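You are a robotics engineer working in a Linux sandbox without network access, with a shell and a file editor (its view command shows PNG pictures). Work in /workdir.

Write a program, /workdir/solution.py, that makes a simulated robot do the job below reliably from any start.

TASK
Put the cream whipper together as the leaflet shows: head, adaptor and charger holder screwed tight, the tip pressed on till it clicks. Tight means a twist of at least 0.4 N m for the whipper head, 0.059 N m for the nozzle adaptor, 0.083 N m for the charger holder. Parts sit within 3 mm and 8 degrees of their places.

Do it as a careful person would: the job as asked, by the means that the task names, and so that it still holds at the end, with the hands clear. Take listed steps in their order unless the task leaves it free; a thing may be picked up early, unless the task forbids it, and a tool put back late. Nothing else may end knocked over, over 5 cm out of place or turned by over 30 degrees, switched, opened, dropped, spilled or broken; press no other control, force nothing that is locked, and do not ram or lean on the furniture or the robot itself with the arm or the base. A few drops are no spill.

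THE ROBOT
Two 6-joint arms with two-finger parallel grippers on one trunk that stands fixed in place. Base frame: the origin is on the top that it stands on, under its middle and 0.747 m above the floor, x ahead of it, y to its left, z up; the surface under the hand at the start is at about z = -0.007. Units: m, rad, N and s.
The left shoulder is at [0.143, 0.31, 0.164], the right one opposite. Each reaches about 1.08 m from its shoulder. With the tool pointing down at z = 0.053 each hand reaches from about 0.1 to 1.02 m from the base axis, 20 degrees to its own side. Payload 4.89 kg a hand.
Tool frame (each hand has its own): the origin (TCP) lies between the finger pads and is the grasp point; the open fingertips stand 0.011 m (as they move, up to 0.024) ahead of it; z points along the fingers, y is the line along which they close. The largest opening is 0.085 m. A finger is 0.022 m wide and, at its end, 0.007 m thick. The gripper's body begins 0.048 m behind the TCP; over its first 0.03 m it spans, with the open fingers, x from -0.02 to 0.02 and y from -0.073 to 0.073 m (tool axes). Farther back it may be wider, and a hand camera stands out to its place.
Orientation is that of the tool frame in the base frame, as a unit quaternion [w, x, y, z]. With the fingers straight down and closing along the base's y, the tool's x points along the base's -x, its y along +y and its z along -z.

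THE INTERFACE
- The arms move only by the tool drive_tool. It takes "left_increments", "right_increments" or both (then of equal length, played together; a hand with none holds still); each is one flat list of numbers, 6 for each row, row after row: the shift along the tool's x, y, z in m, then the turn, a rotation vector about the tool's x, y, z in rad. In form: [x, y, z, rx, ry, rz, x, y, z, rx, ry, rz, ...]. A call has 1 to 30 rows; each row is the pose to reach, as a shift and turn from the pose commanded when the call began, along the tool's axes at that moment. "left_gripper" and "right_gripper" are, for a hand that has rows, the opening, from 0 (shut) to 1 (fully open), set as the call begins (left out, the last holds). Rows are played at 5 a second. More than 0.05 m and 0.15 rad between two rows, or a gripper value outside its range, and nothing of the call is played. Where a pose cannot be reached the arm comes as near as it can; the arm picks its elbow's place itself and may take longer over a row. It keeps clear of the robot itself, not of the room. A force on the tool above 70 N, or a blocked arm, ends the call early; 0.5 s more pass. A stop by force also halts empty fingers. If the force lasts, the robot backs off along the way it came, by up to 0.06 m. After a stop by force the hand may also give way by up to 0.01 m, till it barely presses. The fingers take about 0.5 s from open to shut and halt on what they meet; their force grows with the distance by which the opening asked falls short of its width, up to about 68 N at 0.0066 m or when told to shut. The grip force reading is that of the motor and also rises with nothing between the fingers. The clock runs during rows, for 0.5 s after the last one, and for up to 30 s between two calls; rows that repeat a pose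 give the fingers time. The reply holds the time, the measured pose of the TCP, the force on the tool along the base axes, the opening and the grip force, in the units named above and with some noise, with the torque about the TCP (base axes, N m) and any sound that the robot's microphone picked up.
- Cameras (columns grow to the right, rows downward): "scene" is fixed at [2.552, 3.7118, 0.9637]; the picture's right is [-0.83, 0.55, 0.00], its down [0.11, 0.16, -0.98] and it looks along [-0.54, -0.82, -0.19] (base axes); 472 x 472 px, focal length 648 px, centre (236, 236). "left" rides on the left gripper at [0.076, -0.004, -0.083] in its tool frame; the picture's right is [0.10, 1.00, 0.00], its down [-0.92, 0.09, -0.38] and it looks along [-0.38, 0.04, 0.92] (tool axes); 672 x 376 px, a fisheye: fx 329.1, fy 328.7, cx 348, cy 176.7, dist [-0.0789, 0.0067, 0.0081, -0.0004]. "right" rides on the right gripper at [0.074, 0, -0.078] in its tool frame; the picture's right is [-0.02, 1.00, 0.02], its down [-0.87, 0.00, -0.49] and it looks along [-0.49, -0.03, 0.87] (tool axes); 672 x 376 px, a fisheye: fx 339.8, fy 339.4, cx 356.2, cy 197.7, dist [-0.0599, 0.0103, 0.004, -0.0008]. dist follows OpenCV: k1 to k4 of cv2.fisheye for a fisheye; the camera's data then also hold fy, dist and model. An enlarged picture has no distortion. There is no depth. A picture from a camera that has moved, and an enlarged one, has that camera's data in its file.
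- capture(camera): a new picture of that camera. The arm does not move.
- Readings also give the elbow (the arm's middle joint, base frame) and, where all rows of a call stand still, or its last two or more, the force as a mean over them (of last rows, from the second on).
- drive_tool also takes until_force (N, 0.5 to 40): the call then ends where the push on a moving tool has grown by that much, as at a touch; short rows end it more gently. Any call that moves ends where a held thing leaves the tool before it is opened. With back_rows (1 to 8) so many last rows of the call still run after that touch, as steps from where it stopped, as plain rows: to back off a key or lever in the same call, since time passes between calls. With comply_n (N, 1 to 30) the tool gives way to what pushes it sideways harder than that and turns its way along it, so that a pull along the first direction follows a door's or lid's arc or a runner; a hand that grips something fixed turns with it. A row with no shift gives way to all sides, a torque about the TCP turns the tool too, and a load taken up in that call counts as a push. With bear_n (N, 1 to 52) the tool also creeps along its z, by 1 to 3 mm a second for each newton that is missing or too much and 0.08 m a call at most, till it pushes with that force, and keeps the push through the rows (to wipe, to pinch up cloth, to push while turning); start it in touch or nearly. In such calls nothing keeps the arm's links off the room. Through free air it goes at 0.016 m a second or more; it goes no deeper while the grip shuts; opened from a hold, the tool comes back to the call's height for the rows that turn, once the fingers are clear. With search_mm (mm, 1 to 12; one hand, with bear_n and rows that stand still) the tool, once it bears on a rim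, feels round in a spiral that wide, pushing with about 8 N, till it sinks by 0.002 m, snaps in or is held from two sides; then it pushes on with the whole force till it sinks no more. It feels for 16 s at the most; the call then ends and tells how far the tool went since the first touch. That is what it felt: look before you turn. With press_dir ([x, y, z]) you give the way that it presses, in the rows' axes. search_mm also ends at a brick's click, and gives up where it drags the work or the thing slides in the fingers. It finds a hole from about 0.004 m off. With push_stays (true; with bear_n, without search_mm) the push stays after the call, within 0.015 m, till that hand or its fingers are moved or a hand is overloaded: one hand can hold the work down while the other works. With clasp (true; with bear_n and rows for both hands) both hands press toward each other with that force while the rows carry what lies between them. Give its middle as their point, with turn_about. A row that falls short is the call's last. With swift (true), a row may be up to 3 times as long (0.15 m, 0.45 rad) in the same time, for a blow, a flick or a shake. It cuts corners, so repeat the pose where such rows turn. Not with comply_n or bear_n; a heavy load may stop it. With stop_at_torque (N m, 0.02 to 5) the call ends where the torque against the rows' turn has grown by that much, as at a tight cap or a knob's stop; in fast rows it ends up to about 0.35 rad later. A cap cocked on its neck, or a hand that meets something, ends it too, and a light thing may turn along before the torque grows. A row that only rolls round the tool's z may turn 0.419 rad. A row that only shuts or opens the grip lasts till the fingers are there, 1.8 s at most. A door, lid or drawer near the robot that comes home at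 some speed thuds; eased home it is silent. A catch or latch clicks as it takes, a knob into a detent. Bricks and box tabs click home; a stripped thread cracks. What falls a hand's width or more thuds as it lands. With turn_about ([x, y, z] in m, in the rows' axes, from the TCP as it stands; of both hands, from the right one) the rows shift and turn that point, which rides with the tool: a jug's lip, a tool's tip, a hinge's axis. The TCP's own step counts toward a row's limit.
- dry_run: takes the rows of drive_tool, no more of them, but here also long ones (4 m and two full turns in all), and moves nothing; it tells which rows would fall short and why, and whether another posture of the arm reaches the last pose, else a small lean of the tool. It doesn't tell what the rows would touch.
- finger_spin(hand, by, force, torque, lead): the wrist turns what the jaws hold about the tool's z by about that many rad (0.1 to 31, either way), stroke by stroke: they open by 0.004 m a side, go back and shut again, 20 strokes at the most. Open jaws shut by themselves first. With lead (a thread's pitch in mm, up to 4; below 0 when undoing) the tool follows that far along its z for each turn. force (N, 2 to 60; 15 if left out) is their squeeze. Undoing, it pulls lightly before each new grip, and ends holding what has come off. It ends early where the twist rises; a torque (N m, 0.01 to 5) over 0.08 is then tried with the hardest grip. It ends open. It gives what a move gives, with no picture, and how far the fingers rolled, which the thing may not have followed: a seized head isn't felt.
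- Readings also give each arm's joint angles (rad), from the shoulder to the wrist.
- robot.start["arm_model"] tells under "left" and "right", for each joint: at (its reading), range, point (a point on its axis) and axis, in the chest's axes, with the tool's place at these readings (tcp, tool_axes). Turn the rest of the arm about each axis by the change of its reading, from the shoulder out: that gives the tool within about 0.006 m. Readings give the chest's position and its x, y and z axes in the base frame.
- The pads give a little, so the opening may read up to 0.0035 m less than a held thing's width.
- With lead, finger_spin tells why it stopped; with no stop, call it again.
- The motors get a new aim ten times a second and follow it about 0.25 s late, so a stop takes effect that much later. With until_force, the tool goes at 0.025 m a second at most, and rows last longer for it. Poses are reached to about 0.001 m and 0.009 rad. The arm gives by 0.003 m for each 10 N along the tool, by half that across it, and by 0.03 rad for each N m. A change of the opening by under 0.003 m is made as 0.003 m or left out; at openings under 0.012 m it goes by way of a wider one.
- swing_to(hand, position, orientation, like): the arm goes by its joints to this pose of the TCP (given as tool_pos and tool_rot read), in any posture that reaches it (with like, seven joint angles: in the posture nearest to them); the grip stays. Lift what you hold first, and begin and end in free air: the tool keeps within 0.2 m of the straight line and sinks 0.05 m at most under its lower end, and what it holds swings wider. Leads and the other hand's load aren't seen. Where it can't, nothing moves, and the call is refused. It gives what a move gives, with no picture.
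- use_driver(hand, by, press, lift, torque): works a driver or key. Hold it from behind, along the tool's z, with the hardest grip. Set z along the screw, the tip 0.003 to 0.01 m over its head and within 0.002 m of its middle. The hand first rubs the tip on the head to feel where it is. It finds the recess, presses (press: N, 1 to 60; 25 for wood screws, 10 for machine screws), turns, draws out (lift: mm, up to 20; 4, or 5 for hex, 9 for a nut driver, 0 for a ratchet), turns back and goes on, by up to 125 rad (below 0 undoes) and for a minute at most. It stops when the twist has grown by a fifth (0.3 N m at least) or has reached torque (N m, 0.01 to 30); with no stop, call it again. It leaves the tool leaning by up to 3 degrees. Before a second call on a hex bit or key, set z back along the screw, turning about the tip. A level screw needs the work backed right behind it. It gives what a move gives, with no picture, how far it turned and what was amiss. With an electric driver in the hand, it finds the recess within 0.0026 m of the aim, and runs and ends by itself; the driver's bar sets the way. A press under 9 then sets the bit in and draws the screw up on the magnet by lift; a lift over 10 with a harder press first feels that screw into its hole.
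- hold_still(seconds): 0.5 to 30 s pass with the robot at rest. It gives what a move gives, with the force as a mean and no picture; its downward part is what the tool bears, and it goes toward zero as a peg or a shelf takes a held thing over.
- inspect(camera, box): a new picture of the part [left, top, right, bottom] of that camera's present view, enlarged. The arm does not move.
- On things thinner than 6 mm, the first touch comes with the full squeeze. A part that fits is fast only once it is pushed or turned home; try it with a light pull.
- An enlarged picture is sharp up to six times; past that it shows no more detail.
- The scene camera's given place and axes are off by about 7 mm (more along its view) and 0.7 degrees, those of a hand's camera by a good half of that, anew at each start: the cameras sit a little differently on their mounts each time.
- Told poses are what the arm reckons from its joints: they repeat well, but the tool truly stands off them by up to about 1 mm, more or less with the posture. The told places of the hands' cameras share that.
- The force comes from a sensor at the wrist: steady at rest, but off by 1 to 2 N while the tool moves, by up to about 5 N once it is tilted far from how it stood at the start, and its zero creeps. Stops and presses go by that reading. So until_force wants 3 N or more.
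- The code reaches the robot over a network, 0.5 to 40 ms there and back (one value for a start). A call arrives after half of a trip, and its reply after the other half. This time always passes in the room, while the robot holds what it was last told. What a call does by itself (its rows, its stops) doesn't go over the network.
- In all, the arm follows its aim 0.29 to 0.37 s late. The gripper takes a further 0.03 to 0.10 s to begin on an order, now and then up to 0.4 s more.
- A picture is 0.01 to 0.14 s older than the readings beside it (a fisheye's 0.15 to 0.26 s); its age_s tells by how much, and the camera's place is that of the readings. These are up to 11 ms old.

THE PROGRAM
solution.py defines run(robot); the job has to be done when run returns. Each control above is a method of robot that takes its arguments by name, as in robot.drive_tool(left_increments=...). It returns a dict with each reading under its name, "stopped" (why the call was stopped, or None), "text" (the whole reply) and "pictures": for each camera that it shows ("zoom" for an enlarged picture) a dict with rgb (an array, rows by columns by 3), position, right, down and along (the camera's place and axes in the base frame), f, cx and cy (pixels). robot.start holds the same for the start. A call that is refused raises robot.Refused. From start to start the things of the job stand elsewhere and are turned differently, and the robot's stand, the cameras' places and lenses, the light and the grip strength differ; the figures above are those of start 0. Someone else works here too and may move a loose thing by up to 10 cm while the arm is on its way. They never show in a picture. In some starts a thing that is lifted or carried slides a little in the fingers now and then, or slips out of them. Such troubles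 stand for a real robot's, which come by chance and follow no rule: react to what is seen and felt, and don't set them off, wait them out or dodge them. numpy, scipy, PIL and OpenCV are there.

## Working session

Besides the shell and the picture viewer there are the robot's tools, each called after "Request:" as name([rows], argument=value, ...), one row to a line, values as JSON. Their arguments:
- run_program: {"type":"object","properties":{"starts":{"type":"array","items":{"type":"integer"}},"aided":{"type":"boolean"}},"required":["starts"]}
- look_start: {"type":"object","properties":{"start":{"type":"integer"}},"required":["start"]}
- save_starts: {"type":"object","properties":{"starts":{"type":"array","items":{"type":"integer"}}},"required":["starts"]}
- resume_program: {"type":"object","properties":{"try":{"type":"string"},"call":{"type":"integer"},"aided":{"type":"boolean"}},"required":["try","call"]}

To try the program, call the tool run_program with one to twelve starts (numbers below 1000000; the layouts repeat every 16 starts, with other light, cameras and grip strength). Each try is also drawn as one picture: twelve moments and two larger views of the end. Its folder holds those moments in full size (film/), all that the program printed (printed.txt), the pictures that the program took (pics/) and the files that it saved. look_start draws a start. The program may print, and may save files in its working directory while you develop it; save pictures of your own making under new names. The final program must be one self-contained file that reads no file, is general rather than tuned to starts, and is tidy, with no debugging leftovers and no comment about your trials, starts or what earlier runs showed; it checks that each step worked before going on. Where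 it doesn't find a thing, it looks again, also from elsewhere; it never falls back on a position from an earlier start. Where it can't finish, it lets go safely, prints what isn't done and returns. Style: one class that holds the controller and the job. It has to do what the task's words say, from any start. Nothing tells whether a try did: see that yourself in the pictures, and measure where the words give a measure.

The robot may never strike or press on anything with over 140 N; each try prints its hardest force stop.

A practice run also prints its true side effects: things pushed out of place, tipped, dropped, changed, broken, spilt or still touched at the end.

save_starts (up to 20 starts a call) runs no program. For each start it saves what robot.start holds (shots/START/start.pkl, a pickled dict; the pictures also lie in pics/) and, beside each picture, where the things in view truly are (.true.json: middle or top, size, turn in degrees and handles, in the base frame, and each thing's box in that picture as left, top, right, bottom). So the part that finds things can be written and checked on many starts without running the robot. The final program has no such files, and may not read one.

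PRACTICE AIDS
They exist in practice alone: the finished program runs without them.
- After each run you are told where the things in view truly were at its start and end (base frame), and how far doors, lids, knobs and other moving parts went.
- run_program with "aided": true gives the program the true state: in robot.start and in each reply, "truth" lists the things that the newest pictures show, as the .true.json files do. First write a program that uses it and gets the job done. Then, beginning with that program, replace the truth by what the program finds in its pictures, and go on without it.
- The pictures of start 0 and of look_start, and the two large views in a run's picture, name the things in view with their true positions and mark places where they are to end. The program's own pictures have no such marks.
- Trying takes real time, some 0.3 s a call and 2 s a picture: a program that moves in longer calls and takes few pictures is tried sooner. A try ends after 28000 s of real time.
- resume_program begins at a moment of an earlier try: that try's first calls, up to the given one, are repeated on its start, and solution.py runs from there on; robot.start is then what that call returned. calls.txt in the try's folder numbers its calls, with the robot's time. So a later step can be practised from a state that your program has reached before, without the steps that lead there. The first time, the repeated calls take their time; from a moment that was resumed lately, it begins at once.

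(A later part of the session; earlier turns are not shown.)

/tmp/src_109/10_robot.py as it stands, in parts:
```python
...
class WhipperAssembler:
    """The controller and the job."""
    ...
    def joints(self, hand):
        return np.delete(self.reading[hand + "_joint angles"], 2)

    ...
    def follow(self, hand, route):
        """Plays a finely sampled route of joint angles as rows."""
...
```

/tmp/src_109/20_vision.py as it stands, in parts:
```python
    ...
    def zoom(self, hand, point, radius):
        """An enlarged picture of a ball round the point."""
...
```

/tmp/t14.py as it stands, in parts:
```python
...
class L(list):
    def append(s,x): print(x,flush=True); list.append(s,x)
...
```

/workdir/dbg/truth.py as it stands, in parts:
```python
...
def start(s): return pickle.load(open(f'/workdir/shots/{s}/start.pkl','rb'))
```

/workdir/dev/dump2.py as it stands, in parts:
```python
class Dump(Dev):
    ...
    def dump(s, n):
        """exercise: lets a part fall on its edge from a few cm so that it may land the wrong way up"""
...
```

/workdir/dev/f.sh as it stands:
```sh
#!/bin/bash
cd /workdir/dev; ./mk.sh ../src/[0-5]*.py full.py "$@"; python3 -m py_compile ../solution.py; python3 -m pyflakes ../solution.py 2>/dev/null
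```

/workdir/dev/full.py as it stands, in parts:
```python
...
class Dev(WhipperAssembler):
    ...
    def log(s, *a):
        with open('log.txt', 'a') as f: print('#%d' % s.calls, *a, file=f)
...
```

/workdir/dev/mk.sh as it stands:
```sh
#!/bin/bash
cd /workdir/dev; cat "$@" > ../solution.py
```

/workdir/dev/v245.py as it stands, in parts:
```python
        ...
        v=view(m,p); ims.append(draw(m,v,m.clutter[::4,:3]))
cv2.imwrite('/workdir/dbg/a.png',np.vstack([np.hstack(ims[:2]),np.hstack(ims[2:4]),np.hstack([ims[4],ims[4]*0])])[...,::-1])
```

View /workdir/runs/109_start248/film.png

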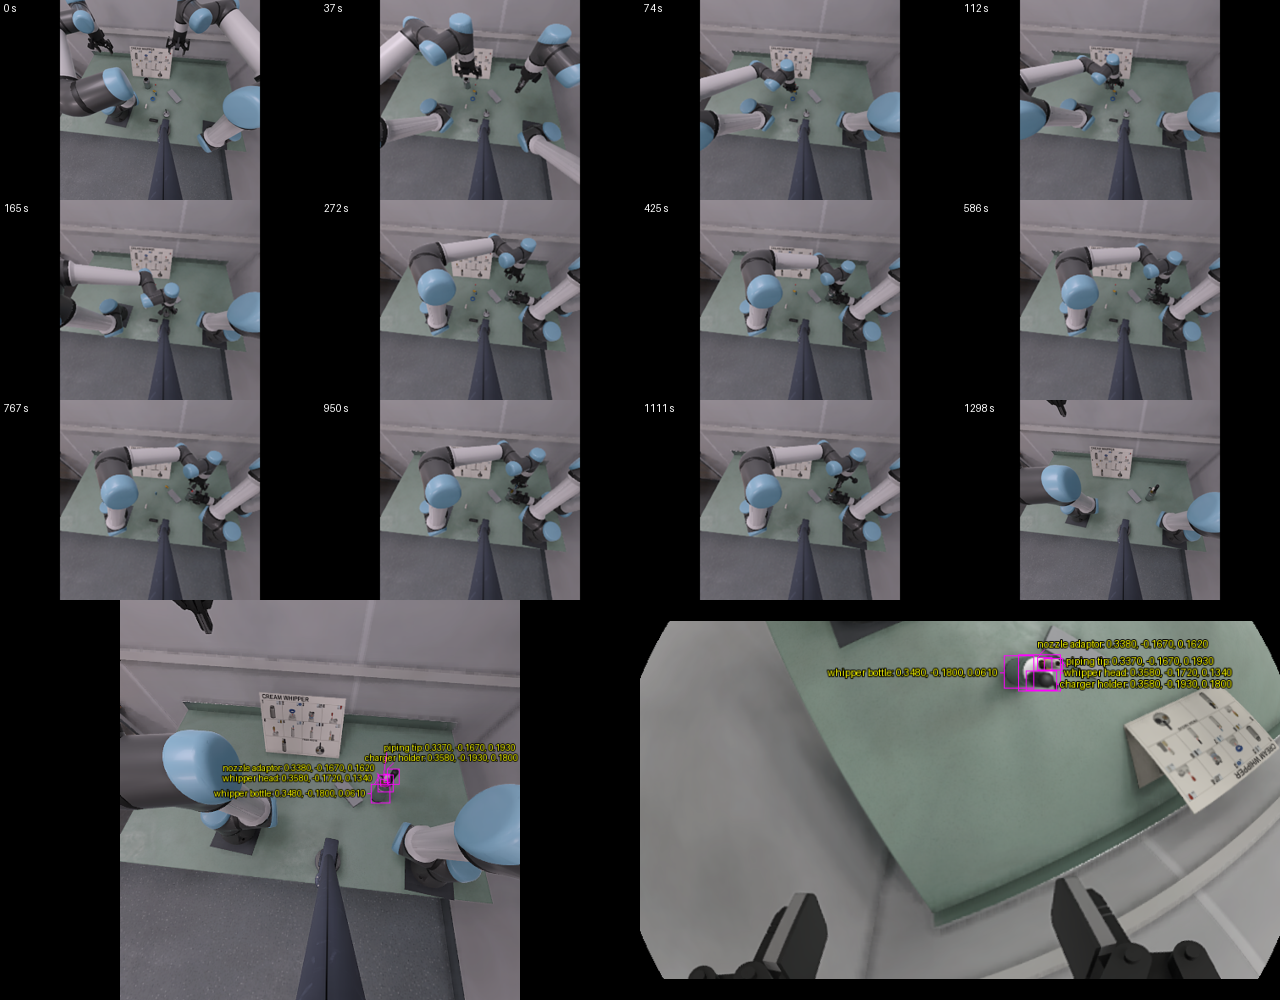

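```bash
cd /workdir/runs/109_start248; ls pics/*.png | sed 's/pics\///; s/.png//' | tr '\n' ' '; echo; cat pics/$(ls pics | grep json | tail -1); echo; awk '{d=$2-p; p=$2; printf "%s:%.1f%s ", $1, d, substr($4,1,1)}' calls.txt | cut -c1-7000
```

```text
000_left 000_right 000_scene 007_zoom 008_zoom 012_left 016_left 019_left 023_left 027_left 028_zoom 030_zoom 031_zoom 035_right 039_right 042_right 046_right 050_right 051_zoom 063_zoom 068_zoom 072_zoom 077_zoom 081_zoom 086_zoom 090_zoom 095_zoom 098_zoom 103_zoom 107_zoom 112_zoom 115_zoom 120_zoom 124_zoom 128_zoom 134_zoom 142_zoom 146_zoom 154_zoom 159_zoom 168_zoom 176_zoom 180_zoom 186_zoom 193_zoom 197_zoom 222_zoom 227_zoom 247_zoom 252_zoom 255_zoom 259_zoom 263_zoom 271_zoom 275_zoom 356_zoom 361_zoom 369_zoom 373_zoom 378_zoom 386_zoom 389_zoom 408_zoom 415_zoom 418_zoom 425_zoom 429_zoom 433_zoom 437_zoom 441_zoom 451_zoom 455_zoom 461_left 464_left 467_left 470_left 473_left 476_zoom 480_zoom 484_zoom 488_zoom 494_zoom 501_zoom 505_zoom 535_zoom 539_zoom 544_zoom 551_zoom 554_zoom 569_zoom 573_zoom 578_zoom 585_zoom 589_zoom 705_zoom 709_zoom 713_zoom 720_zoom 723_zoom 
{"position": [0.2726, -0.1218, 0.3349], "right": [-0.5484, -0.8354, -0.0354], "down": [-0.4977, 0.3602, -0.789], "along": [0.6719, -0.4151, -0.6134], "f": 1116.6, "cx": 257.0, "cy": -97.9, "age_s": 0.249}
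1:0.9d 2:0.9d 3:2.3d 4:3.1d 5:0.9d 6:0.0i 7:0.0i 8:5.2d 9:1.0h 10:0.0c 11:3.2d 12:1.0h 13:0.0c 14:3.1d 15:1.0h 16:0.0c 17:3.2d 18:1.0h 19:0.0c 20:3.1d 21:1.0h 22:0.0c 23:0.1i 24:0.9d 25:0.0i 26:0.0i 27:5.2d 28:1.0h 29:0.0c 30:3.2d 31:1.0h 32:0.0c 33:3.1d 34:1.0h 35:0.0c 36:3.1d 37:1.0h 38:0.0c 39:3.2d 40:1.0h 41:0.0c 42:0.0i 43:6.1d 44:3.2d 45:1.5d 46:2.7d 47:2.6d 48:1.3d 49:2.0d 50:1.5d 51:0.0i 52:4.3d 53:2.9d 54:0.9d 55:0.0i 56:3.7d 57:0.9d 58:0.0i 59:4.4d 60:2.8d 61:0.9d 62:0.0i 63:2.9d 64:0.9d 65:0.0i 66:4.3d 67:2.9d 68:0.9d 69:0.0i 70:3.3d 71:0.8d 72:0.0i 73:4.4d 74:2.9d 75:0.8d 76:0.0i 77:3.7d 78:0.9d 79:0.0i 80:4.3d 81:2.9d 82:0.9d 83:0.0i 84:5.0d 85:0.9d 86:0.0i 87:4.4d 88:3.0d 89:0.8d 90:0.1i 91:3.8d 92:0.9d 93:0.0i 94:4.3d 95:2.9d 96:0.9d 97:0.0i 98:4.2d 99:0.9d 100:0.0i 101:4.4d 102:2.9d 103:0.8d 104:0.0i 105:30.9d 106:4.4d 107:3.4d 108:1.0h 109:0.0i 110:1.2d 111:0.9d 112:3.0d 113:2.0d 114:1.5d 115:1.0h 116:0.0i 117:3.6d 118:1.0h 119:0.0i 120:1.3d 121:2.1d 122:1.1d 123:1.4d 124:1.4d 125:1.1d 126:1.1d 127:0.0i 128:4.4d 129:2.8d 130:0.9d 131:0.0i 132:5.7d 133:4.3d 134:0.9d 135:0.9d 136:4.3d 137:1.4d 138:1.1h 139:0.0i 140:0.9d 141:1.3d 142:1.7d 143:4.4d 144:1.1d 145:0.8d 146:0.0i 147:4.4d 148:2.9d 149:0.8d 150:0.0i 151:1.2d 152:4.3d 153:3.5d 154:1.0h 155:0.0i 156:1.1d 157:0.9d 158:2.3d 159:2.1d 160:1.3d 161:1.0h 162:0.0i 163:3.3d 164:1.0h 165:0.0i 166:1.0d 167:1.6d 168:1.0d 169:1.3d 170:1.1d 171:0.9d 172:0.9d 173:1.7d 174:0.9d 175:2.3d 176:1.0d 177:1.1d 178:1.5d 179:0.8d 180:1.0d 181:0.8d 182:1.9d 183:2.3d 184:2.3d 185:1.6d 186:1.0d 187:1.0d 188:1.3d 189:0.0i 190:4.3d 191:2.9d 192:0.8d 193:0.1i 194:1.1h 195:1.7d 196:0.9d 197:0.9d 198:1.9d 199:2.9d 200:1.4d 201:1.3d 202:1.5d 203:0.8d 204:1.0d 205:0.8d 206:1.9d 207:2.2d 208:2.3d 209:1.3d 210:0.9d 211:1.3d 212:0.0i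 213:4.5d 214:3.3d 215:0.9d 216:0.0i 217:1.3d 218:0.8d 219:0.0i 220:4.4d 221:2.9d 222:0.9d 223:0.0i 224:1.0d 225:3.5d 226:1.0h 227:0.0i 228:1.3d 229:0.8d 230:3.1d 231:1.7d 232:1.5d 233:1.0h 234:0.0i 235:4.7d 236:0.9d 237:1.0h 238:0.0i 239:1.1d 240:1.1d 241:1.1d 242:1.0d 243:1.1d 244:1.1d 245:1.9d 246:6.7d 247:1.5d 248:1.5d 249:0.8d 250:4.8d 251:4.3d 252:4.2d 253:0.9d 254:1.1d 255:2.5d 256:1.7d 257:6.7d 258:6.9d 259:1.0d 260:1.5d 261:0.9d 262:4.4d 263:4.3d 264:1.3d 265:0.8d 266:1.1d 267:2.5d 268:1.7d 269:6.7d 270:3.3d 271:1.1d 272:1.4d 273:0.9d 274:4.8d 275:4.3d 276:4.2d 277:0.9d 278:2.5d 279:1.7d 280:6.7d 281:6.7d 282:1.0d 283:1.5d 284:0.9d 285:4.4d 286:4.3d 287:4.3d 288:0.8d 289:1.1d 290:1.1d 291:1.1d 292:2.4d 293:2.0d 294:3.0d 295:1.5d 296:1.4d 297:0.9d 298:2.2d 299:0.8d 300:1.1d 301:1.1d 302:2.4d 303:1.0h 304:1.8d 305:1.3d 306:1.2d 307:1.3d 308:1.4d 309:1.5d 310:1.5d 311:0.9d 312:1.1d 313:0.0i 314:4.7d 315:2.8d 316:0.9d 317:0.0i 318:2.8d 319:1.0d 320:0.8d 321:2.0d 322:1.3d 323:1.4d 324:1.5d 325:0.0i 326:4.5d 327:4.0d 328:0.9d 329:0.0i 330:2.0d 331:4.3d 332:1.3d 333:1.0h 334:0.0i 335:1.1d 336:0.9d 337:2.3d 338:1.1d 339:1.2d 340:1.0h 341:0.0i 342:3.1d 343:1.0h 344:0.0i 345:0.9d 346:1.1d 347:1.1d 348:2.4d 349:1.0d 350:1.3d 351:1.1d 352:0.9d 353:0.9d 354:1.9d 355:2.2d 356:2.3d 357:1.1d 358:4.6d 359:4.4d 360:1.2d 361:1.0h 362:0.0i 363:1.2d 364:0.9d 365:2.3d 366:1.0d 367:1.3d 368:1.0h 369:0.0i 370:2.8d 371:1.0h 372:0.1i 373:1.1d 374:2.2d 375:1.1d 376:1.2d 377:1.6d 378:1.3d 379:0.0i 380:4.3d 381:2.9d 382:0.9d 383:0.0i 384:5.1d 385:0.9d 386:0.0i 387:4.5d 388:3.9d 389:0.8d 390:0.0i 391:1.9d 392:3.1d 393:1.0h 394:0.0i 395:1.2d 396:0.9d 397:2.2d 398:1.1d 399:1.3d 400:1.0h 401:1.3d 402:1.5d 403:1.3d 404:0.0i 405:4.4d 406:1.8d 407:0.9d 408:0.0i 409:2.6d 410:4.3d 411:1.5d 412:1.0h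 413:0.0c 414:3.2d 415:1.0h 416:0.0c 417:3.1d 418:1.0h 419:0.0c 420:3.2d 421:1.0h 422:0.0c 423:3.1d 424:1.0h 425:0.0c 426:2.0d 427:0.9d 428:0.0i 429:4.3d 430:1.9d 431:0.9d 432:0.0i 433:4.8d 434:0.9d 435:0.0i 436:4.4d 437:3.0d 438:0.9d 439:0.0i 440:2.0d 441:4.4d 442:4.2d 443:2.9d 444:1.0h 445:0.0i 446:1.2d 447:0.8d 448:2.3d 449:1.3d 450:1.3d 451:1.0h 452:0.0i 453:4.5d 454:1.8d 455:1.0h 456:0.0i 457:1.0d 458:1.1d 459:1.1d 460:1.1d 461:2.5d 462:5.3d 463:1.5d 464:1.3d 465:0.8d 466:3.6d 467:0.9d 468:2.0d 469:1.3d 470:73.7f 471:1.0h 472:1.1d 473:1.2d 474:1.3d 475:1.1d 476:1.2d 477:1.1d 478:0.9d 479:0.9d 480:1.9d 481:1.3d 482:1.1d 483:1.5d 484:0.0i 485:4.4d 486:2.8d 487:0.9d 488:0.0i 489:2.2d 490:4.3d 491:3.7d 492:1.0h 493:0.0i 494:1.2d 495:0.8d 496:2.3d 497:1.1d 498:1.3d 499:1.0h 500:0.0i 501:3.0d 502:1.0h 503:0.0i 504:1.0d 505:1.0d 506:2.7d 507:1.1d 508:1.3d 509:1.0d 510:1.0d 511:0.8d 512:1.8d 513:2.3d 514:1.1d 515:1.8d 516:1.4d 517:0.0i 518:4.4d 519:2.9d 520:0.8d 521:0.0i 522:2.1d 523:4.4d 524:1.4d 525:1.0h 526:0.0i 527:1.2d 528:0.8d 529:2.3d 530:1.3d 531:1.3d 532:1.0h 533:0.0i 534:4.5d 535:2.1d 536:1.0h 537:0.0i 538:1.0d 539:1.1d 540:1.1d 541:1.0d 542:1.1d 543:1.1d 544:1.0d 545:6.1d 546:1.1d 547:1.3d 548:0.9d 549:4.3d 550:2.5d 551:0.9d 552:2.2d 553:1.3d 554:26.8f 555:1.0h 556:1.0d 557:1.3d 558:1.3d 559:1.3d 560:1.2d 561:1.1d 562:1.3d 563:1.1d 564:0.9d 565:0.8d 566:1.1d 567:2.0d 568:1.1d 569:1.2d 570:4.5d 571:2.1d 572:0.9d 573:1.1d 574:1.0d 575:1.1d 576:1.1d 577:1.0d 578:1.1d 579:2.3d 580:0.9d 581:1.0d 582:1.6d 583:1.1d 584:0.8d 585:1.1d 586:1.6d 587:1.0d 588:1.6d 589:1.0d 590:1.6d 591:0.9d 592:0.8d 593:1.1d 594:1.5d 595:1.1d 596:1.6d 597:1.0d 598:1.6d 599:1.1d 600:1.5d 601:1.2d 602:1.5d 603:1.1d 604:0.9d 605:1.0d 606:1.6d 607:1.1d 608:1.5d 609:1.1d 610:1.5d 611:1.1d 612:0.9d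 613:1.1d 614:1.6d 615:0.9d 616:0.8d 617:0.9d 618:1.0d 619:0.9d 620:0.8d 621:0.9d 622:0.9d 623:1.0d 624:1.1d 625:4.5d 626:0.9d 627:0.9d 628:2.2d 629:1.1d 630:58.0f 631:1.0h 632:0.9d 633:1.3d 634:1.2d 635:1.3d 636:1.3d 637:1.3d 638:1.2d 639:1.3d 640:1.1d 641:1.2d 642:1.1d 643:0.9d 644:0.9d 645:2.3d 646:1.1d 647:1.0d 648:1.5d 649:0.0i 650:4.3d 651:2.9d 652:0.9d 653:0.0i 654:2.3d 655:3.5d 656:1.0h 657:0.0i 658:1.2d 659:0.8d 660:2.3d 661:1.3d 662:1.3d 663:1.0h 664:0.0i 665:4.4d 666:1.0h 667:0.0i 668:0.9d 669:1.1d 670:1.4d 671:2.3d 672:1.9d 673:1.3d 674:1.3d 675:1.1d 676:4.3d 677:0.9d 678:0.8d 679:1.1d 680:1.8d 681:1.2d 682:1.0h 683:4.4d 684:4.2d 685:1.1d 686:1.1d 687:1.3d 688:4.3d 689:1.1d 
```

```bash
cd /workdir/dev; cat > pm.py <<'E'
import sys,glob,cv2,numpy as np
run,cols,w=sys.argv[1],int(sys.argv[2]),int(sys.argv[3]); lo,hi=int(sys.argv[4]),int(sys.argv[5]); ims=[]
for f in sorted(glob.glob(f'/workdir/runs/{run}/pics/*zoom.png')):
    n=int(f.split('/')[-1].split('_')[0])
    if lo<=n<=hi:
        im=cv2.imread(f); s=w/max(im.shape[:2]); im=cv2.resize(im,None,fx=s,fy=s); c=np.zeros((w,w,3),np.uint8); c[:im.shape[0],:im.shape[1]]=im[:w,:w]
        cv2.putText(c,str(n),(4,18),0,0.6,(0,255,255),2); ims.append(c)
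while len(ims)%cols: ims.append(ims[0]*0)
cv2.imwrite('/workdir/dbg/a.png',np.vstack([np.hstack(ims[i:i+cols]) for i in range(0,len(ims),cols)]))
E
python3 pm.py 109_start248 6 250 134 373
```

```text
(no output)
```

View /workdir/dbg/a.png

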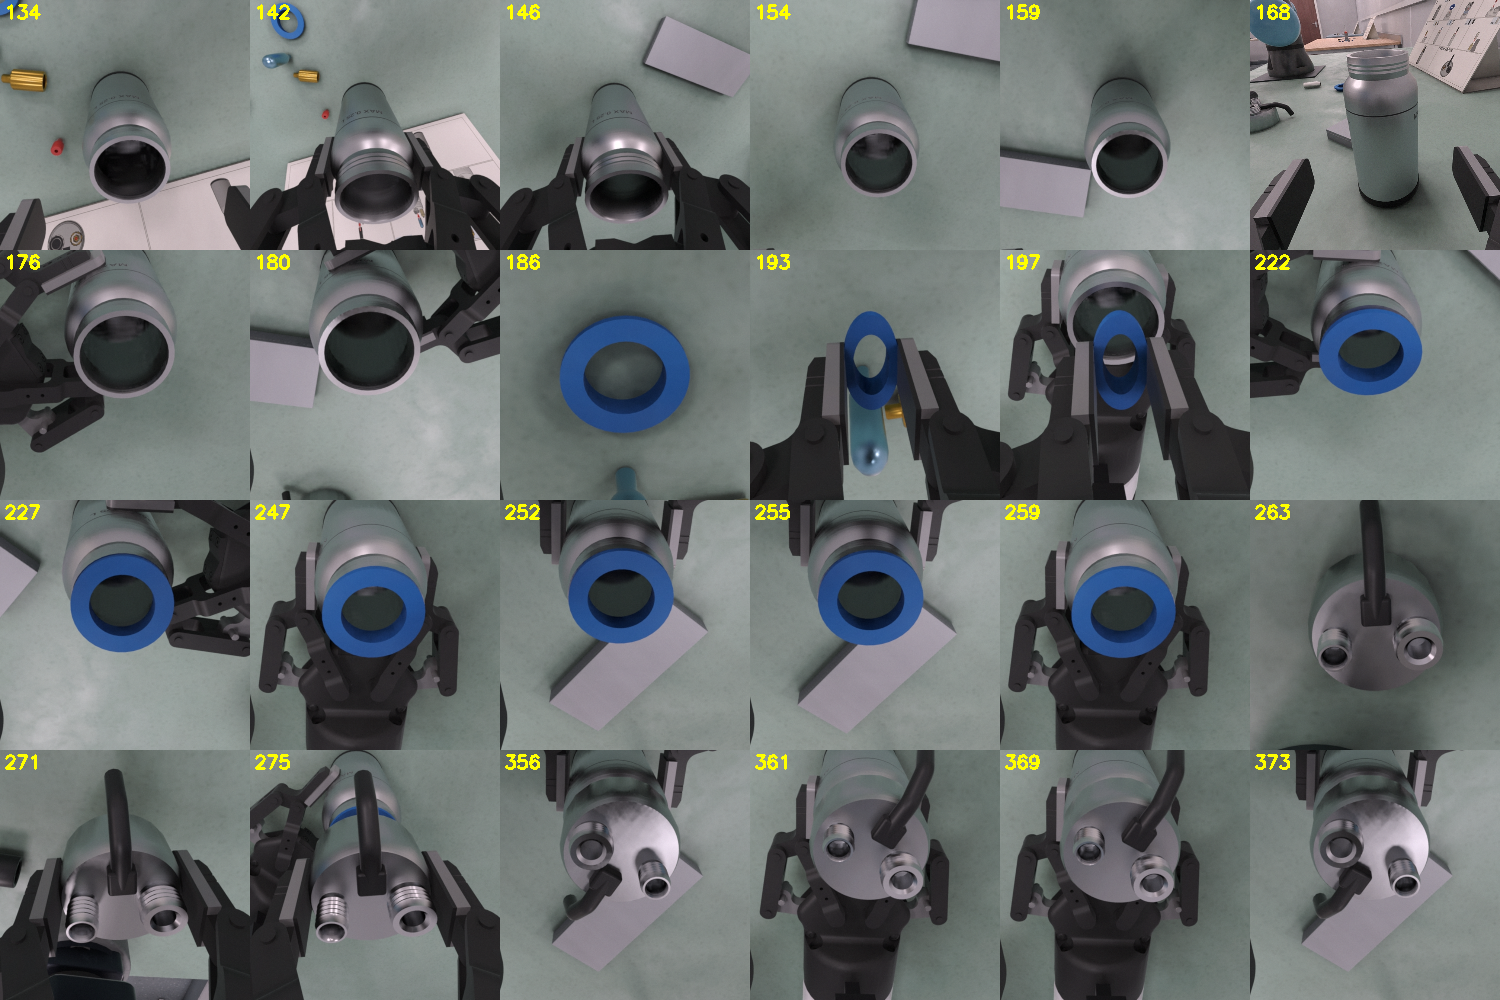

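```bash
cd /workdir/dev; ls ../runs | tail -3; cmp ../solution.py /tmp/final_109.py && echo same; for n in 250 251; do echo == $n; tail -75 ../runs/109_start$n/calls.txt | awk '{d=$2-p; p=$2; printf "%s:%.1f%s ", $1, d, substr($4,1,1)}'; echo; done; python3 pm.py 109_start248 6 250 378 730
```

```text
109_start255
109_start256
cmp
same
== 250
603:1194.3d 604:2.3d 605:1.1d 606:1.3d 607:1.0h 608:0.0i 609:4.6d 610:1.6d 611:1.0h 612:1.5d 613:2.9d 614:1.1h 615:0.0c 616:3.1d 617:1.0h 618:0.1c 619:3.1d 620:1.0h 621:0.1c 622:3.1d 623:1.0h 624:0.0c 625:3.2d 626:1.0h 627:0.0c 628:4.4d 629:0.8d 630:0.1i 631:4.3d 632:4.3d 633:1.1d 634:0.9d 635:0.0i 636:4.2d 637:0.9d 638:0.0i 639:4.4d 640:3.0d 641:0.9d 642:0.0i 643:2.3d 644:4.4d 645:2.2d 646:1.1h 647:0.0i 648:1.1d 649:0.9d 650:2.3d 651:1.0d 652:1.3d 653:1.0h 654:0.0i 655:4.6d 656:3.1d 657:1.0h 658:0.0i 659:1.0d 660:1.1d 661:1.1d 662:1.9d 663:2.3d 664:1.1d 665:1.2d 666:1.1d 667:3.0d 668:0.8d 669:1.5d 670:1.0d 671:1.1h 672:4.1d 673:1.1d 674:1.2d 675:4.7d 676:4.4d 677:2.6d 
== 251
684:1279.2i 685:4.3d 686:2.8d 687:0.8d 688:0.1i 689:2.1d 690:1.5d 691:1.0h 692:0.0c 693:3.1d 694:1.0h 695:0.1c 696:3.1d 697:1.0h 698:0.0c 699:3.1d 700:1.0h 701:0.1c 702:3.1d 703:1.0h 704:0.0c 705:1.9d 706:0.9d 707:0.0i 708:4.3d 709:2.8d 710:0.9d 711:0.0i 712:5.1d 713:0.8d 714:0.1i 715:4.3d 716:2.2d 717:0.8d 718:0.1i 719:2.2d 720:4.3d 721:1.1d 722:1.0h 723:0.0i 724:1.1d 725:0.8d 726:2.3d 727:1.0d 728:1.2d 729:1.1h 730:0.0i 731:4.6d 732:4.2d 733:1.2d 734:1.1h 735:0.0i 736:0.9d 737:1.4d 738:2.2d 739:1.5d 740:1.2d 741:1.1d 742:1.0d 743:4.1d 744:0.9d 745:1.7d 746:2.3d 747:2.2d 748:1.2d 749:1.0h 750:1.3d 751:4.3d 752:4.2d 753:1.2d 754:1.1d 755:1.2d 756:4.5d 757:4.2d 758:3.0d 
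```

View /workdir/dbg/a.png

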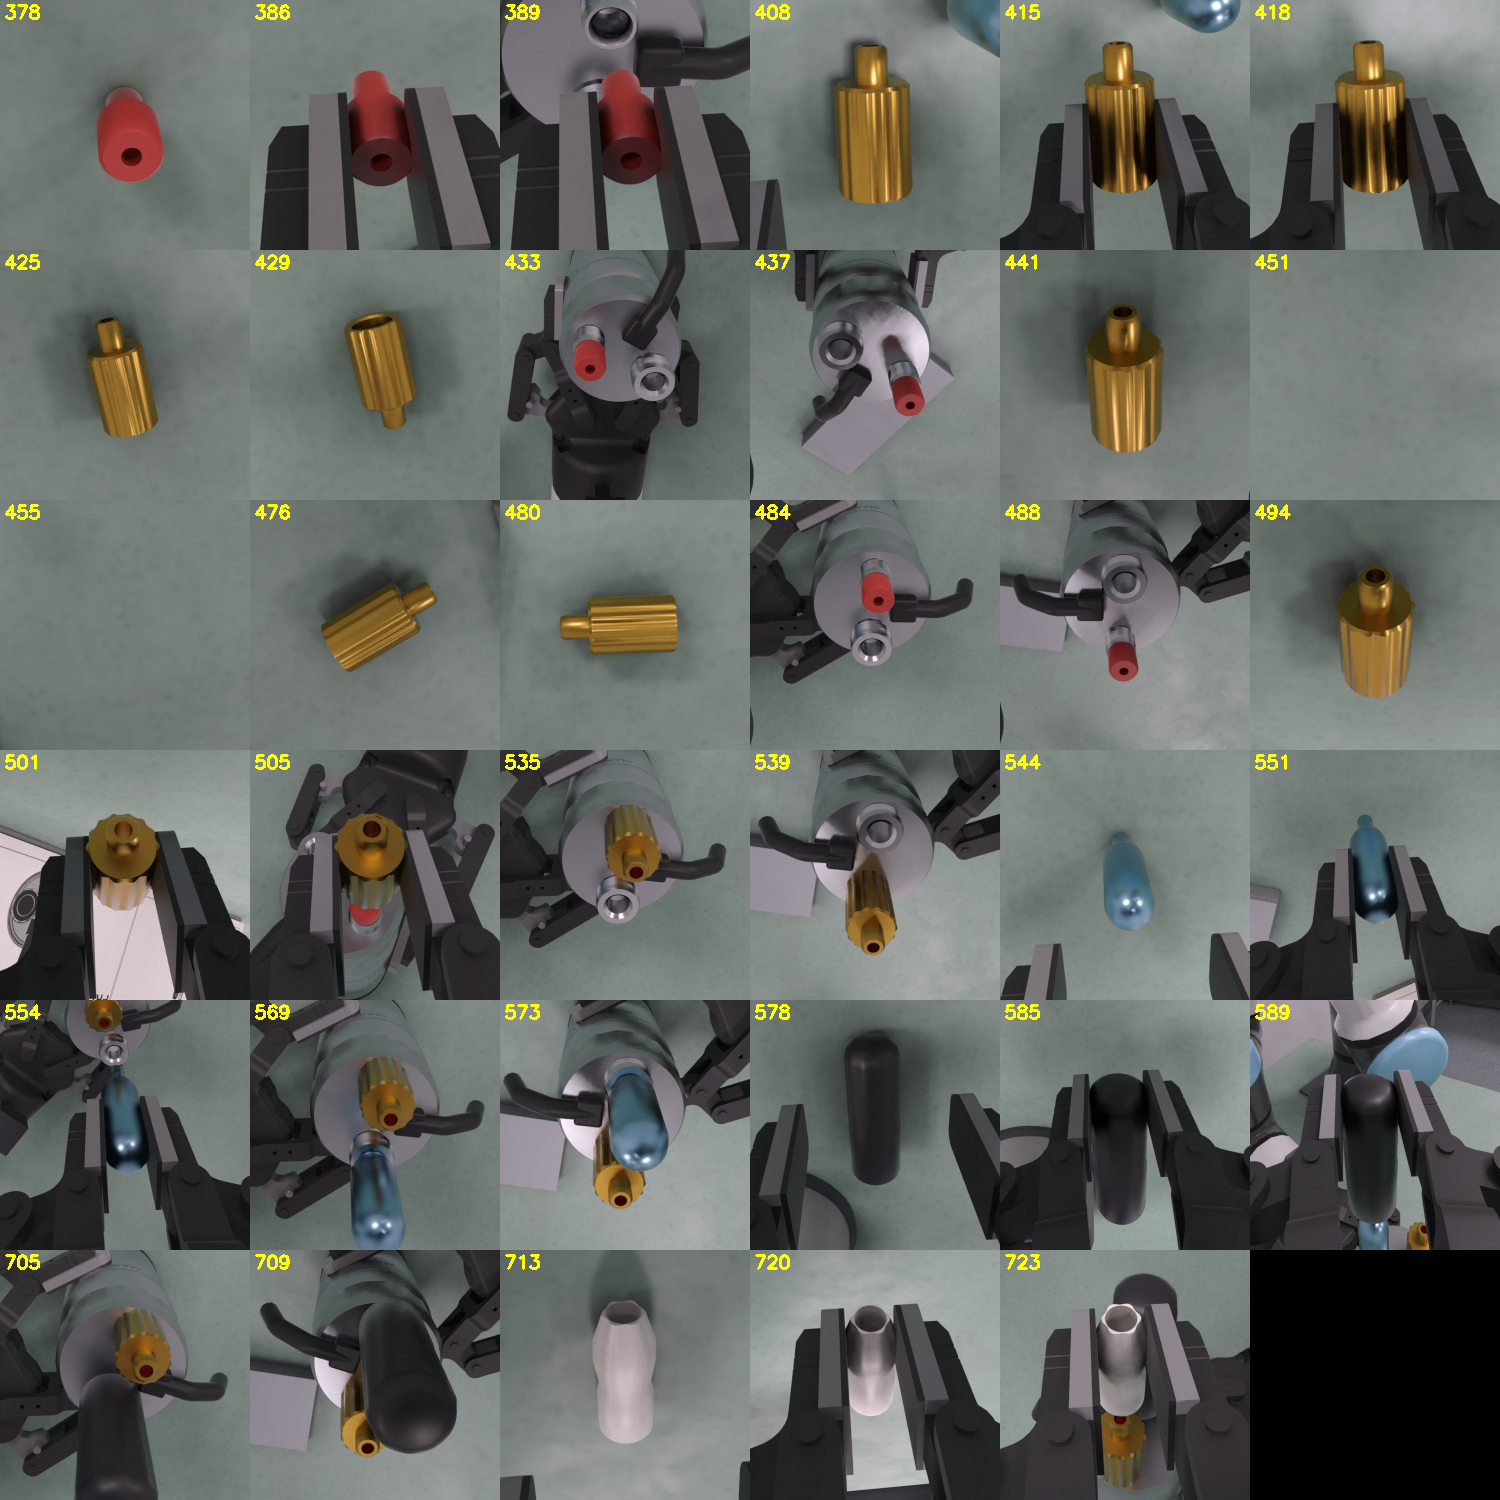

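```bash
cd /workdir/dev; cat > g110.py <<'E'
Dev.LIMIT = 2000
def _follow(s, h, route):
    try: WhipperAssembler.follow(s, h, route)
    except RuntimeError:
        s.log('ROUTE', h, route[0], route[-1], 'at', s.joints(h), s.reading['text'][-600:]); pickle.dump(route, open(f'route{s.calls}.pkl', 'wb')); raise
Dev.follow = _follow
E
./f.sh g110.py
```

```text
(no output)
```

Request:
run_program(starts=[248,250,251])

```text
start 248: the program ran to its end; ended at 1050 s after 554 calls; force stops 0; side effects: whipper bottle is still touched; picture: runs/110_start248/film.png
truly, at the start (base frame, m): whipper bottle middle [0.396, 0.245, 0.061], turned 3.0 degrees; head gasket middle [0.269, 0.161, 0.001], turned 62.0 degrees; valve piston middle [0.428, 0.169, 0.008], turned 143.0 degrees; gas charger middle [0.316, 0.138, 0.028], turned 84.0 degrees; whipper head middle [0.153, 0.007, 0.017], turned -73.0 degrees; nozzle adaptor middle [0.352, 0.158, 0.006], turned 72.0 degrees; charger holder middle [0.065, 0.104, 0.009], turned 92.0 degrees; piping tip middle [0.181, 0.204, 0.004], turned -178.0 degrees; leaflet middle [0.607, 0.249, 0.122], turned -84.0 degrees; grey drying board middle [0.34, -0.039, 0.004], turned -133.0 degrees
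truly, at the end (base frame, m): whipper bottle middle [0.346, -0.175, 0.061], turned -73.0 degrees; valve piston middle [0.334, -0.163, 0.156], turned 87.0 degrees; gas charger middle [0.357, -0.186, 0.174], turned 53.0 degrees; whipper head middle [0.355, -0.165, 0.134], turned -43.0 degrees; nozzle adaptor middle [0.334, -0.163, 0.162], turned 89.0 degrees; charger holder middle [0.358, -0.186, 0.186], turned 71.0 degrees; piping tip middle [0.181, 0.204, 0.004], turned -178.0 degrees; grey drying board middle [0.34, -0.039, 0.004], turned -133.0 degrees
The gasket is home.
The head takes a twist of 1.02 N m.
The head is home.
The piston is home.
The adaptor takes a twist of 0.24 N m.
The adaptor is home.
The charger is home.
TIME OUT

start 250: the program ran to its end; ended at 1036 s after 530 calls; force stops 0; side effects: whipper bottle is still touched; picture: runs/110_start250/film.png
truly, at the start (base frame, m): whipper bottle middle [0.318, -0.26, 0.059], turned -171.0 degrees; head gasket middle [0.12, -0.099, 0.001], turned -61.0 degrees; valve piston middle [0.31, -0.411, 0.007], turned 106.0 degrees; gas charger middle [0.405, -0.499, 0.027], turned -178.0 degrees; whipper head middle [0.161, -0.247, 0.016], turned 75.0 degrees; nozzle adaptor middle [0.045, -0.147, 0.006], turned 97.0 degrees; charger holder middle [0.312, -0.11, 0.009], turned -76.0 degrees; piping tip middle [0.354, -0.495, 0.004], turned 161.0 degrees; leaflet middle [0.55, -0.105, 0.124], turned -62.0 degrees
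truly, at the end (base frame, m): whipper bottle middle [0.204, 0.033, 0.059], turned -112.0 degrees; head gasket middle [0.204, 0.034, 0.121], turned -95.0 degrees; valve piston middle [0.191, 0.024, 0.151], turned -134.0 degrees; gas charger middle [0.217, 0.042, 0.168], turned -94.0 degrees; whipper head middle [0.197, 0.043, 0.13], turned 36.0 degrees; nozzle adaptor middle [0.191, 0.023, 0.157], turned -40.0 degrees; charger holder middle [0.217, 0.042, 0.18], turned -146.0 degrees; piping tip middle [0.354, -0.495, 0.004], turned 161.0 degrees; leaflet middle [0.55, -0.105, 0.124], turned -62.0 degrees; grey drying board middle [0.363, -0.359, 0.004], turned -13.0 degrees
The gasket is home.
The head takes a twist of 0.83 N m.
The head is home.
The piston is home.
The adaptor takes a twist of 0.24 N m.
The adaptor is home.
The charger is home.
TIME OUT

start 251: the program ran to its end; ended at 995 s after 533 calls; force stops 0; side effects: whipper bottle is still touched; whipper holder is still touched; picture: runs/110_start251/film.png
truly, at the start (base frame, m): whipper bottle middle [0.381, -0.519, 0.063], turned 163.0 degrees; head gasket middle [0.138, -0.193, 0.004], turned 2.0 degrees; valve piston middle [0.244, -0.372, 0.01], turned 175.0 degrees; gas charger middle [0.259, -0.31, 0.031], turned 62.0 degrees; whipper head middle [0.33, -0.274, 0.02], turned -19.0 degrees; nozzle adaptor middle [0.597, -0.329, 0.009], turned 172.0 degrees; charger holder middle [0.28, -0.144, 0.012], turned 22.0 degrees; piping tip middle [0.52, -0.273, 0.007], turned -26.0 degrees; leaflet middle [0.532, -0.011, 0.125], turned -52.0 degrees; grey drying board middle [0.512, -0.402, 0.007], turned -24.0 degrees
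truly, at the end (base frame, m): whipper bottle middle [0.202, 0.038, 0.063], turned -172.0 degrees; head gasket middle [0.202, 0.039, 0.125], turned -34.0 degrees; valve piston middle [0.186, 0.044, 0.157], turned 167.0 degrees; gas charger middle [0.217, 0.034, 0.174], turned 56.0 degrees; whipper head middle [0.205, 0.05, 0.135], turned -17.0 degrees; nozzle adaptor middle [0.186, 0.043, 0.162], turned -32.0 degrees; charger holder middle [0.217, 0.034, 0.186], turned 99.0 degrees; piping tip middle [0.52, -0.273, 0.007], turned -26.0 degrees; leaflet middle [0.532, -0.011, 0.125], turned -52.0 degrees
The gasket is home.
The head takes a twist of 0.63 N m.
The head is home.
The piston is home.
The adaptor takes a twist of 0.16 N m.
The adaptor is home.
The charger is home.
TIME OUT
```

```bash
cd /workdir; cat > solution.py <<'E'
def run(robot):
    print(robot.start["text"])
E
sed -n '/foot gasket/,/add gasket/p' runs/110_start248/log.txt runs/110_start250/log.txt runs/110_start251/log.txt | sed "s/stopped in row . (.* hand): the force on the tool changed by as much as was asked/TOUCH/" | cut -c1-200; grep -l "passed its limit" runs/0[89]*/log.txt runs/10*/log.txt
```

```text
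#168 foot gasket (-0.2 0.2 -1.3)
#168 foot gasket (-0.2 0.2 -1.3)
#176    . L {'until_force': 4} ['TOUCH'] (345.9 -173.8 156.9) F [-0.1, -0.1, 0.5] M [0.01, -0.01, 0.02] w 0.0323
#177    . L {'bear_n': 32} [] (346.1 -174.5 153.0) F [-5.5, 5.1, 35.2] M [-0.03, 0.25, 0.27] w 0.0296
#178    . L {'bear_n': 50} [] (346.2 -174.9 152.9) F [-9.8, 9.5, 54.0] M [0.18, 0.14, 0.23] w 0.0296
#179    . L {} ['stopped in row 3 (left hand): the held thing left the tool'] (345.6 -173.3 170.2) F [0.3, -0.1, 0.3] M [0.02, 0.06, -0.02] w 0.0326
#185    . L {'until_force': 4} ['TOUCH'] (346.1 -173.5 152.8) F [-0.3, 0.2, 0.8] M [0.04, -0.04, 0.01] w 0.0326
#186    . L {'bear_n': 32} [] (346.5 -173.9 152.4) F [-3.8, 8.6, 34.1] M [0.32, 0.38, -0.22] w 0.0333
#187    . L {'bear_n': 50} [] (346.8 -174.9 152.4) F [0.4, 4.4, 46.2] M [0.44, 0.33, -0.59] w 0.0337
#188    . L {} ['stopped in row 3 (left hand): the held thing left the tool'] (345.1 -173.6 168.6) F [-0.1, -0.1, -0.2] M [0.02, -0.02, -0.01] w 0.032
#196 RING [(0.65, 0.2), (0.65, 0.2)]
#196 HOME gasket (0.2) 
#196 ===== add gasket True sim 344s real 426s
#179 foot gasket (-0.5 0.4 1.1)
#179 foot gasket (-0.5 0.4 1.1)
#185    . R {'until_force': 4} ['TOUCH'] (205.1 33.7 153.7) F [-0.1, 0.2, 0.7] M [-0.04, -0.03, 0.01] w 0.0316
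#186    . R {'bear_n': 32} [] (205.8 33.7 148.0) F [-3.0, -1.2, 28.7] M [-0.24, 0.18, 0.02] w 0.0304
#187    . R {'bear_n': 50} [] (205.7 33.7 147.7) F [-5.3, -5.4, 49.7] M [-0.44, 0.21, 0.44] w 0.0312
#188    . R {} ['stopped in row 3 (right hand): the held thing left the tool'] (205.5 32.6 167.0) F [0.1, 0.1, -0.6] M [-0.03, 0.03, -0.01] w 0.0296
#194    . R {'until_force': 4} ['TOUCH'] (205.7 33.2 148.9) F [-0.3, 0.7, 1.1] M [-0.12, -0.05, 0.01] w 0.0296
#195    . R {'bear_n': 32} [] (206.7 33.1 148.4) F [-4.0, -6.2, 31.5] M [-0.29, 0.06, 0.01] w 0.0304
#196    . R {'bear_n': 50} [] (206.8 33.2 148.2) F [-2.0, -10.0, 49.4] M [-0.38, 0.22, 0.28] w 0.0308
#204 RING [(0.56, 0.1), (0.56, 0.1)]
#204 HOME gasket (0.9) 
#204 ===== add gasket True sim 373s real 446s
#198 foot gasket (0.5 0.3 -0.7)
#198 foot gasket (0.5 0.3 -0.7)
#205    . R {'until_force': 4} ['TOUCH'] (205.6 35.3 157.1) F [1.2, -0.4, 0.8] M [0.04, 0.16, 0.0] w 0.0312
#206    . R {'bear_n': 32} [] (205.4 36.5 153.0) F [-6.8, -5.1, 32.6] M [-0.32, 0.17, 0.02] w 0.0328
#207    . R {'bear_n': 50} [] (205.1 36.7 152.7) F [-8.9, -6.8, 49.7] M [-0.49, 0.18, -0.09] w 0.034
#208    . R {} ['stopped in row 2 (right hand): the held thing left the tool'] (206.4 35.2 172.6) F [1.5, -0.3, -0.1] M [0.02, 0.2, -0.01] w 0.0312
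#214    . R {'until_force': 4} ['TOUCH'] (206.2 35.8 153.5) F [0.3, 0.0, 1.0] M [0.03, 0.04, 0.01] w 0.0312
#215    . R {'bear_n': 32} [] (207.0 36.1 152.8) F [-1.7, -4.6, 31.9] M [-0.12, 0.35, -0.23] w 0.0332
#216    . R {'bear_n': 50} [] (207.6 36.4 152.5) F [-2.4, -7.3, 49.6] M [-0.3, 0.59, -0.09] w 0.0344
#217    . R {} ['stopped in row 2 (right hand): the held thing left the tool'] (205.6 35.1 173.0) F [0.7, -0.4, -0.2] M [0.04, 0.09, -0.01] w 0.0312
#225 RING [(0.5, 0.1), (0.5, 0.1)]
#225 HOME gasket (-0.2) 
#225 ===== add gasket True sim 398s real 464s
runs/085_start173/log.txt
runs/089_start189/log.txt
runs/089_start201/log.txt
runs/090_start206/log.txt
runs/093_start225/log.txt
runs/093_start227/log.txt
runs/102_start188/log.txt
runs/102_start224/log.txt
runs/105_start225/log.txt
runs/107_start230/log.txt
```

Request:
resume_program(try="109_start248", call=200)

```text
start 248: the program ran to its end; ended at 354 s after 0 calls; force stops 1, the hardest at 222 N; side effects: whipper bottle is still touched; whipper gasket is still touched; picture: runs/111_start248/film.png
truly, at the start (base frame, m): whipper bottle middle [0.396, 0.245, 0.061], turned 3.0 degrees; head gasket middle [0.269, 0.161, 0.001], turned 62.0 degrees; valve piston middle [0.428, 0.169, 0.008], turned 143.0 degrees; gas charger middle [0.316, 0.138, 0.028], turned 84.0 degrees; whipper head middle [0.153, 0.007, 0.017], turned -73.0 degrees; nozzle adaptor middle [0.352, 0.158, 0.006], turned 72.0 degrees; charger holder middle [0.065, 0.104, 0.009], turned 92.0 degrees; piping tip middle [0.181, 0.204, 0.004], turned -178.0 degrees; leaflet middle [0.607, 0.249, 0.122], turned -84.0 degrees; grey drying board middle [0.34, -0.039, 0.004], turned -133.0 degrees
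truly, at the end (base frame, m): whipper bottle middle [0.346, -0.177, 0.061], turned -7.0 degrees; head gasket middle [0.346, -0.177, 0.125], turned -8.0 degrees; gas charger middle [0.316, 0.138, 0.028], turned 84.0 degrees; whipper head middle [0.153, 0.007, 0.017], turned -73.0 degrees; nozzle adaptor middle [0.352, 0.158, 0.006], turned 72.0 degrees; charger holder middle [0.065, 0.104, 0.009], turned 92.0 degrees; piping tip middle [0.181, 0.204, 0.004], turned -178.0 degrees; grey drying board middle [0.34, -0.039, 0.004], turned -133.0 degrees
time_s: 354.0
left_tool_pos: [0.3461, -0.1767, 0.1525]
left_tool_rot: [0.007, 1.0, -0.003, 0.001]
left_force: [0.8, -0.1, 2.9]
left_mean force: [-3.63, 4.58, 43.96]
left_ft_torque: [0.01, -0.03, 0.0]
left_grip_width: 0.0313
left_finger_force: 0.1
left_joint angles: [0.916, 0.447, 0.0, 1.527, 1.986, 1.562, -2.231]
left_elbow: [0.1662, 0.2697, 0.5469]
right_tool_pos: [0.3443, -0.1882, 0.0678]
right_tool_rot: [-0.473, 0.522, 0.469, 0.532]
right_force: [3.6, 0.3, 4.6]
right_mean force: [6.86, -4.05, 6.33]
right_ft_torque: [-0.72, -0.06, 0.52]
right_grip_width: 0.0598
right_finger_force: 91.3
right_joint angles: [-0.579, 0.415, 0.0, 2.594, 1.407, 0.469, -0.033]
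right_elbow: [0.2071, -0.5079, 0.553]
left joints allow a turn about the tool's z of: [0.698, -5.236]
chest position: [-0.0001, -0.0001, 0.1641]
chest axes: [[1.0, -0.0001, 0.0001], [0.0001, 1.0, -0.0001], [-0.0001, 0.0001, 1.0]]
head pan, tilt: [0.201, 1.15]
stops so far: 1, the hardest at 222 N
stopped in row 5 (left hand): the force on the tool passed its limit at 222 N (the readings are from after the stop); the commanded pose is now the measured one
```

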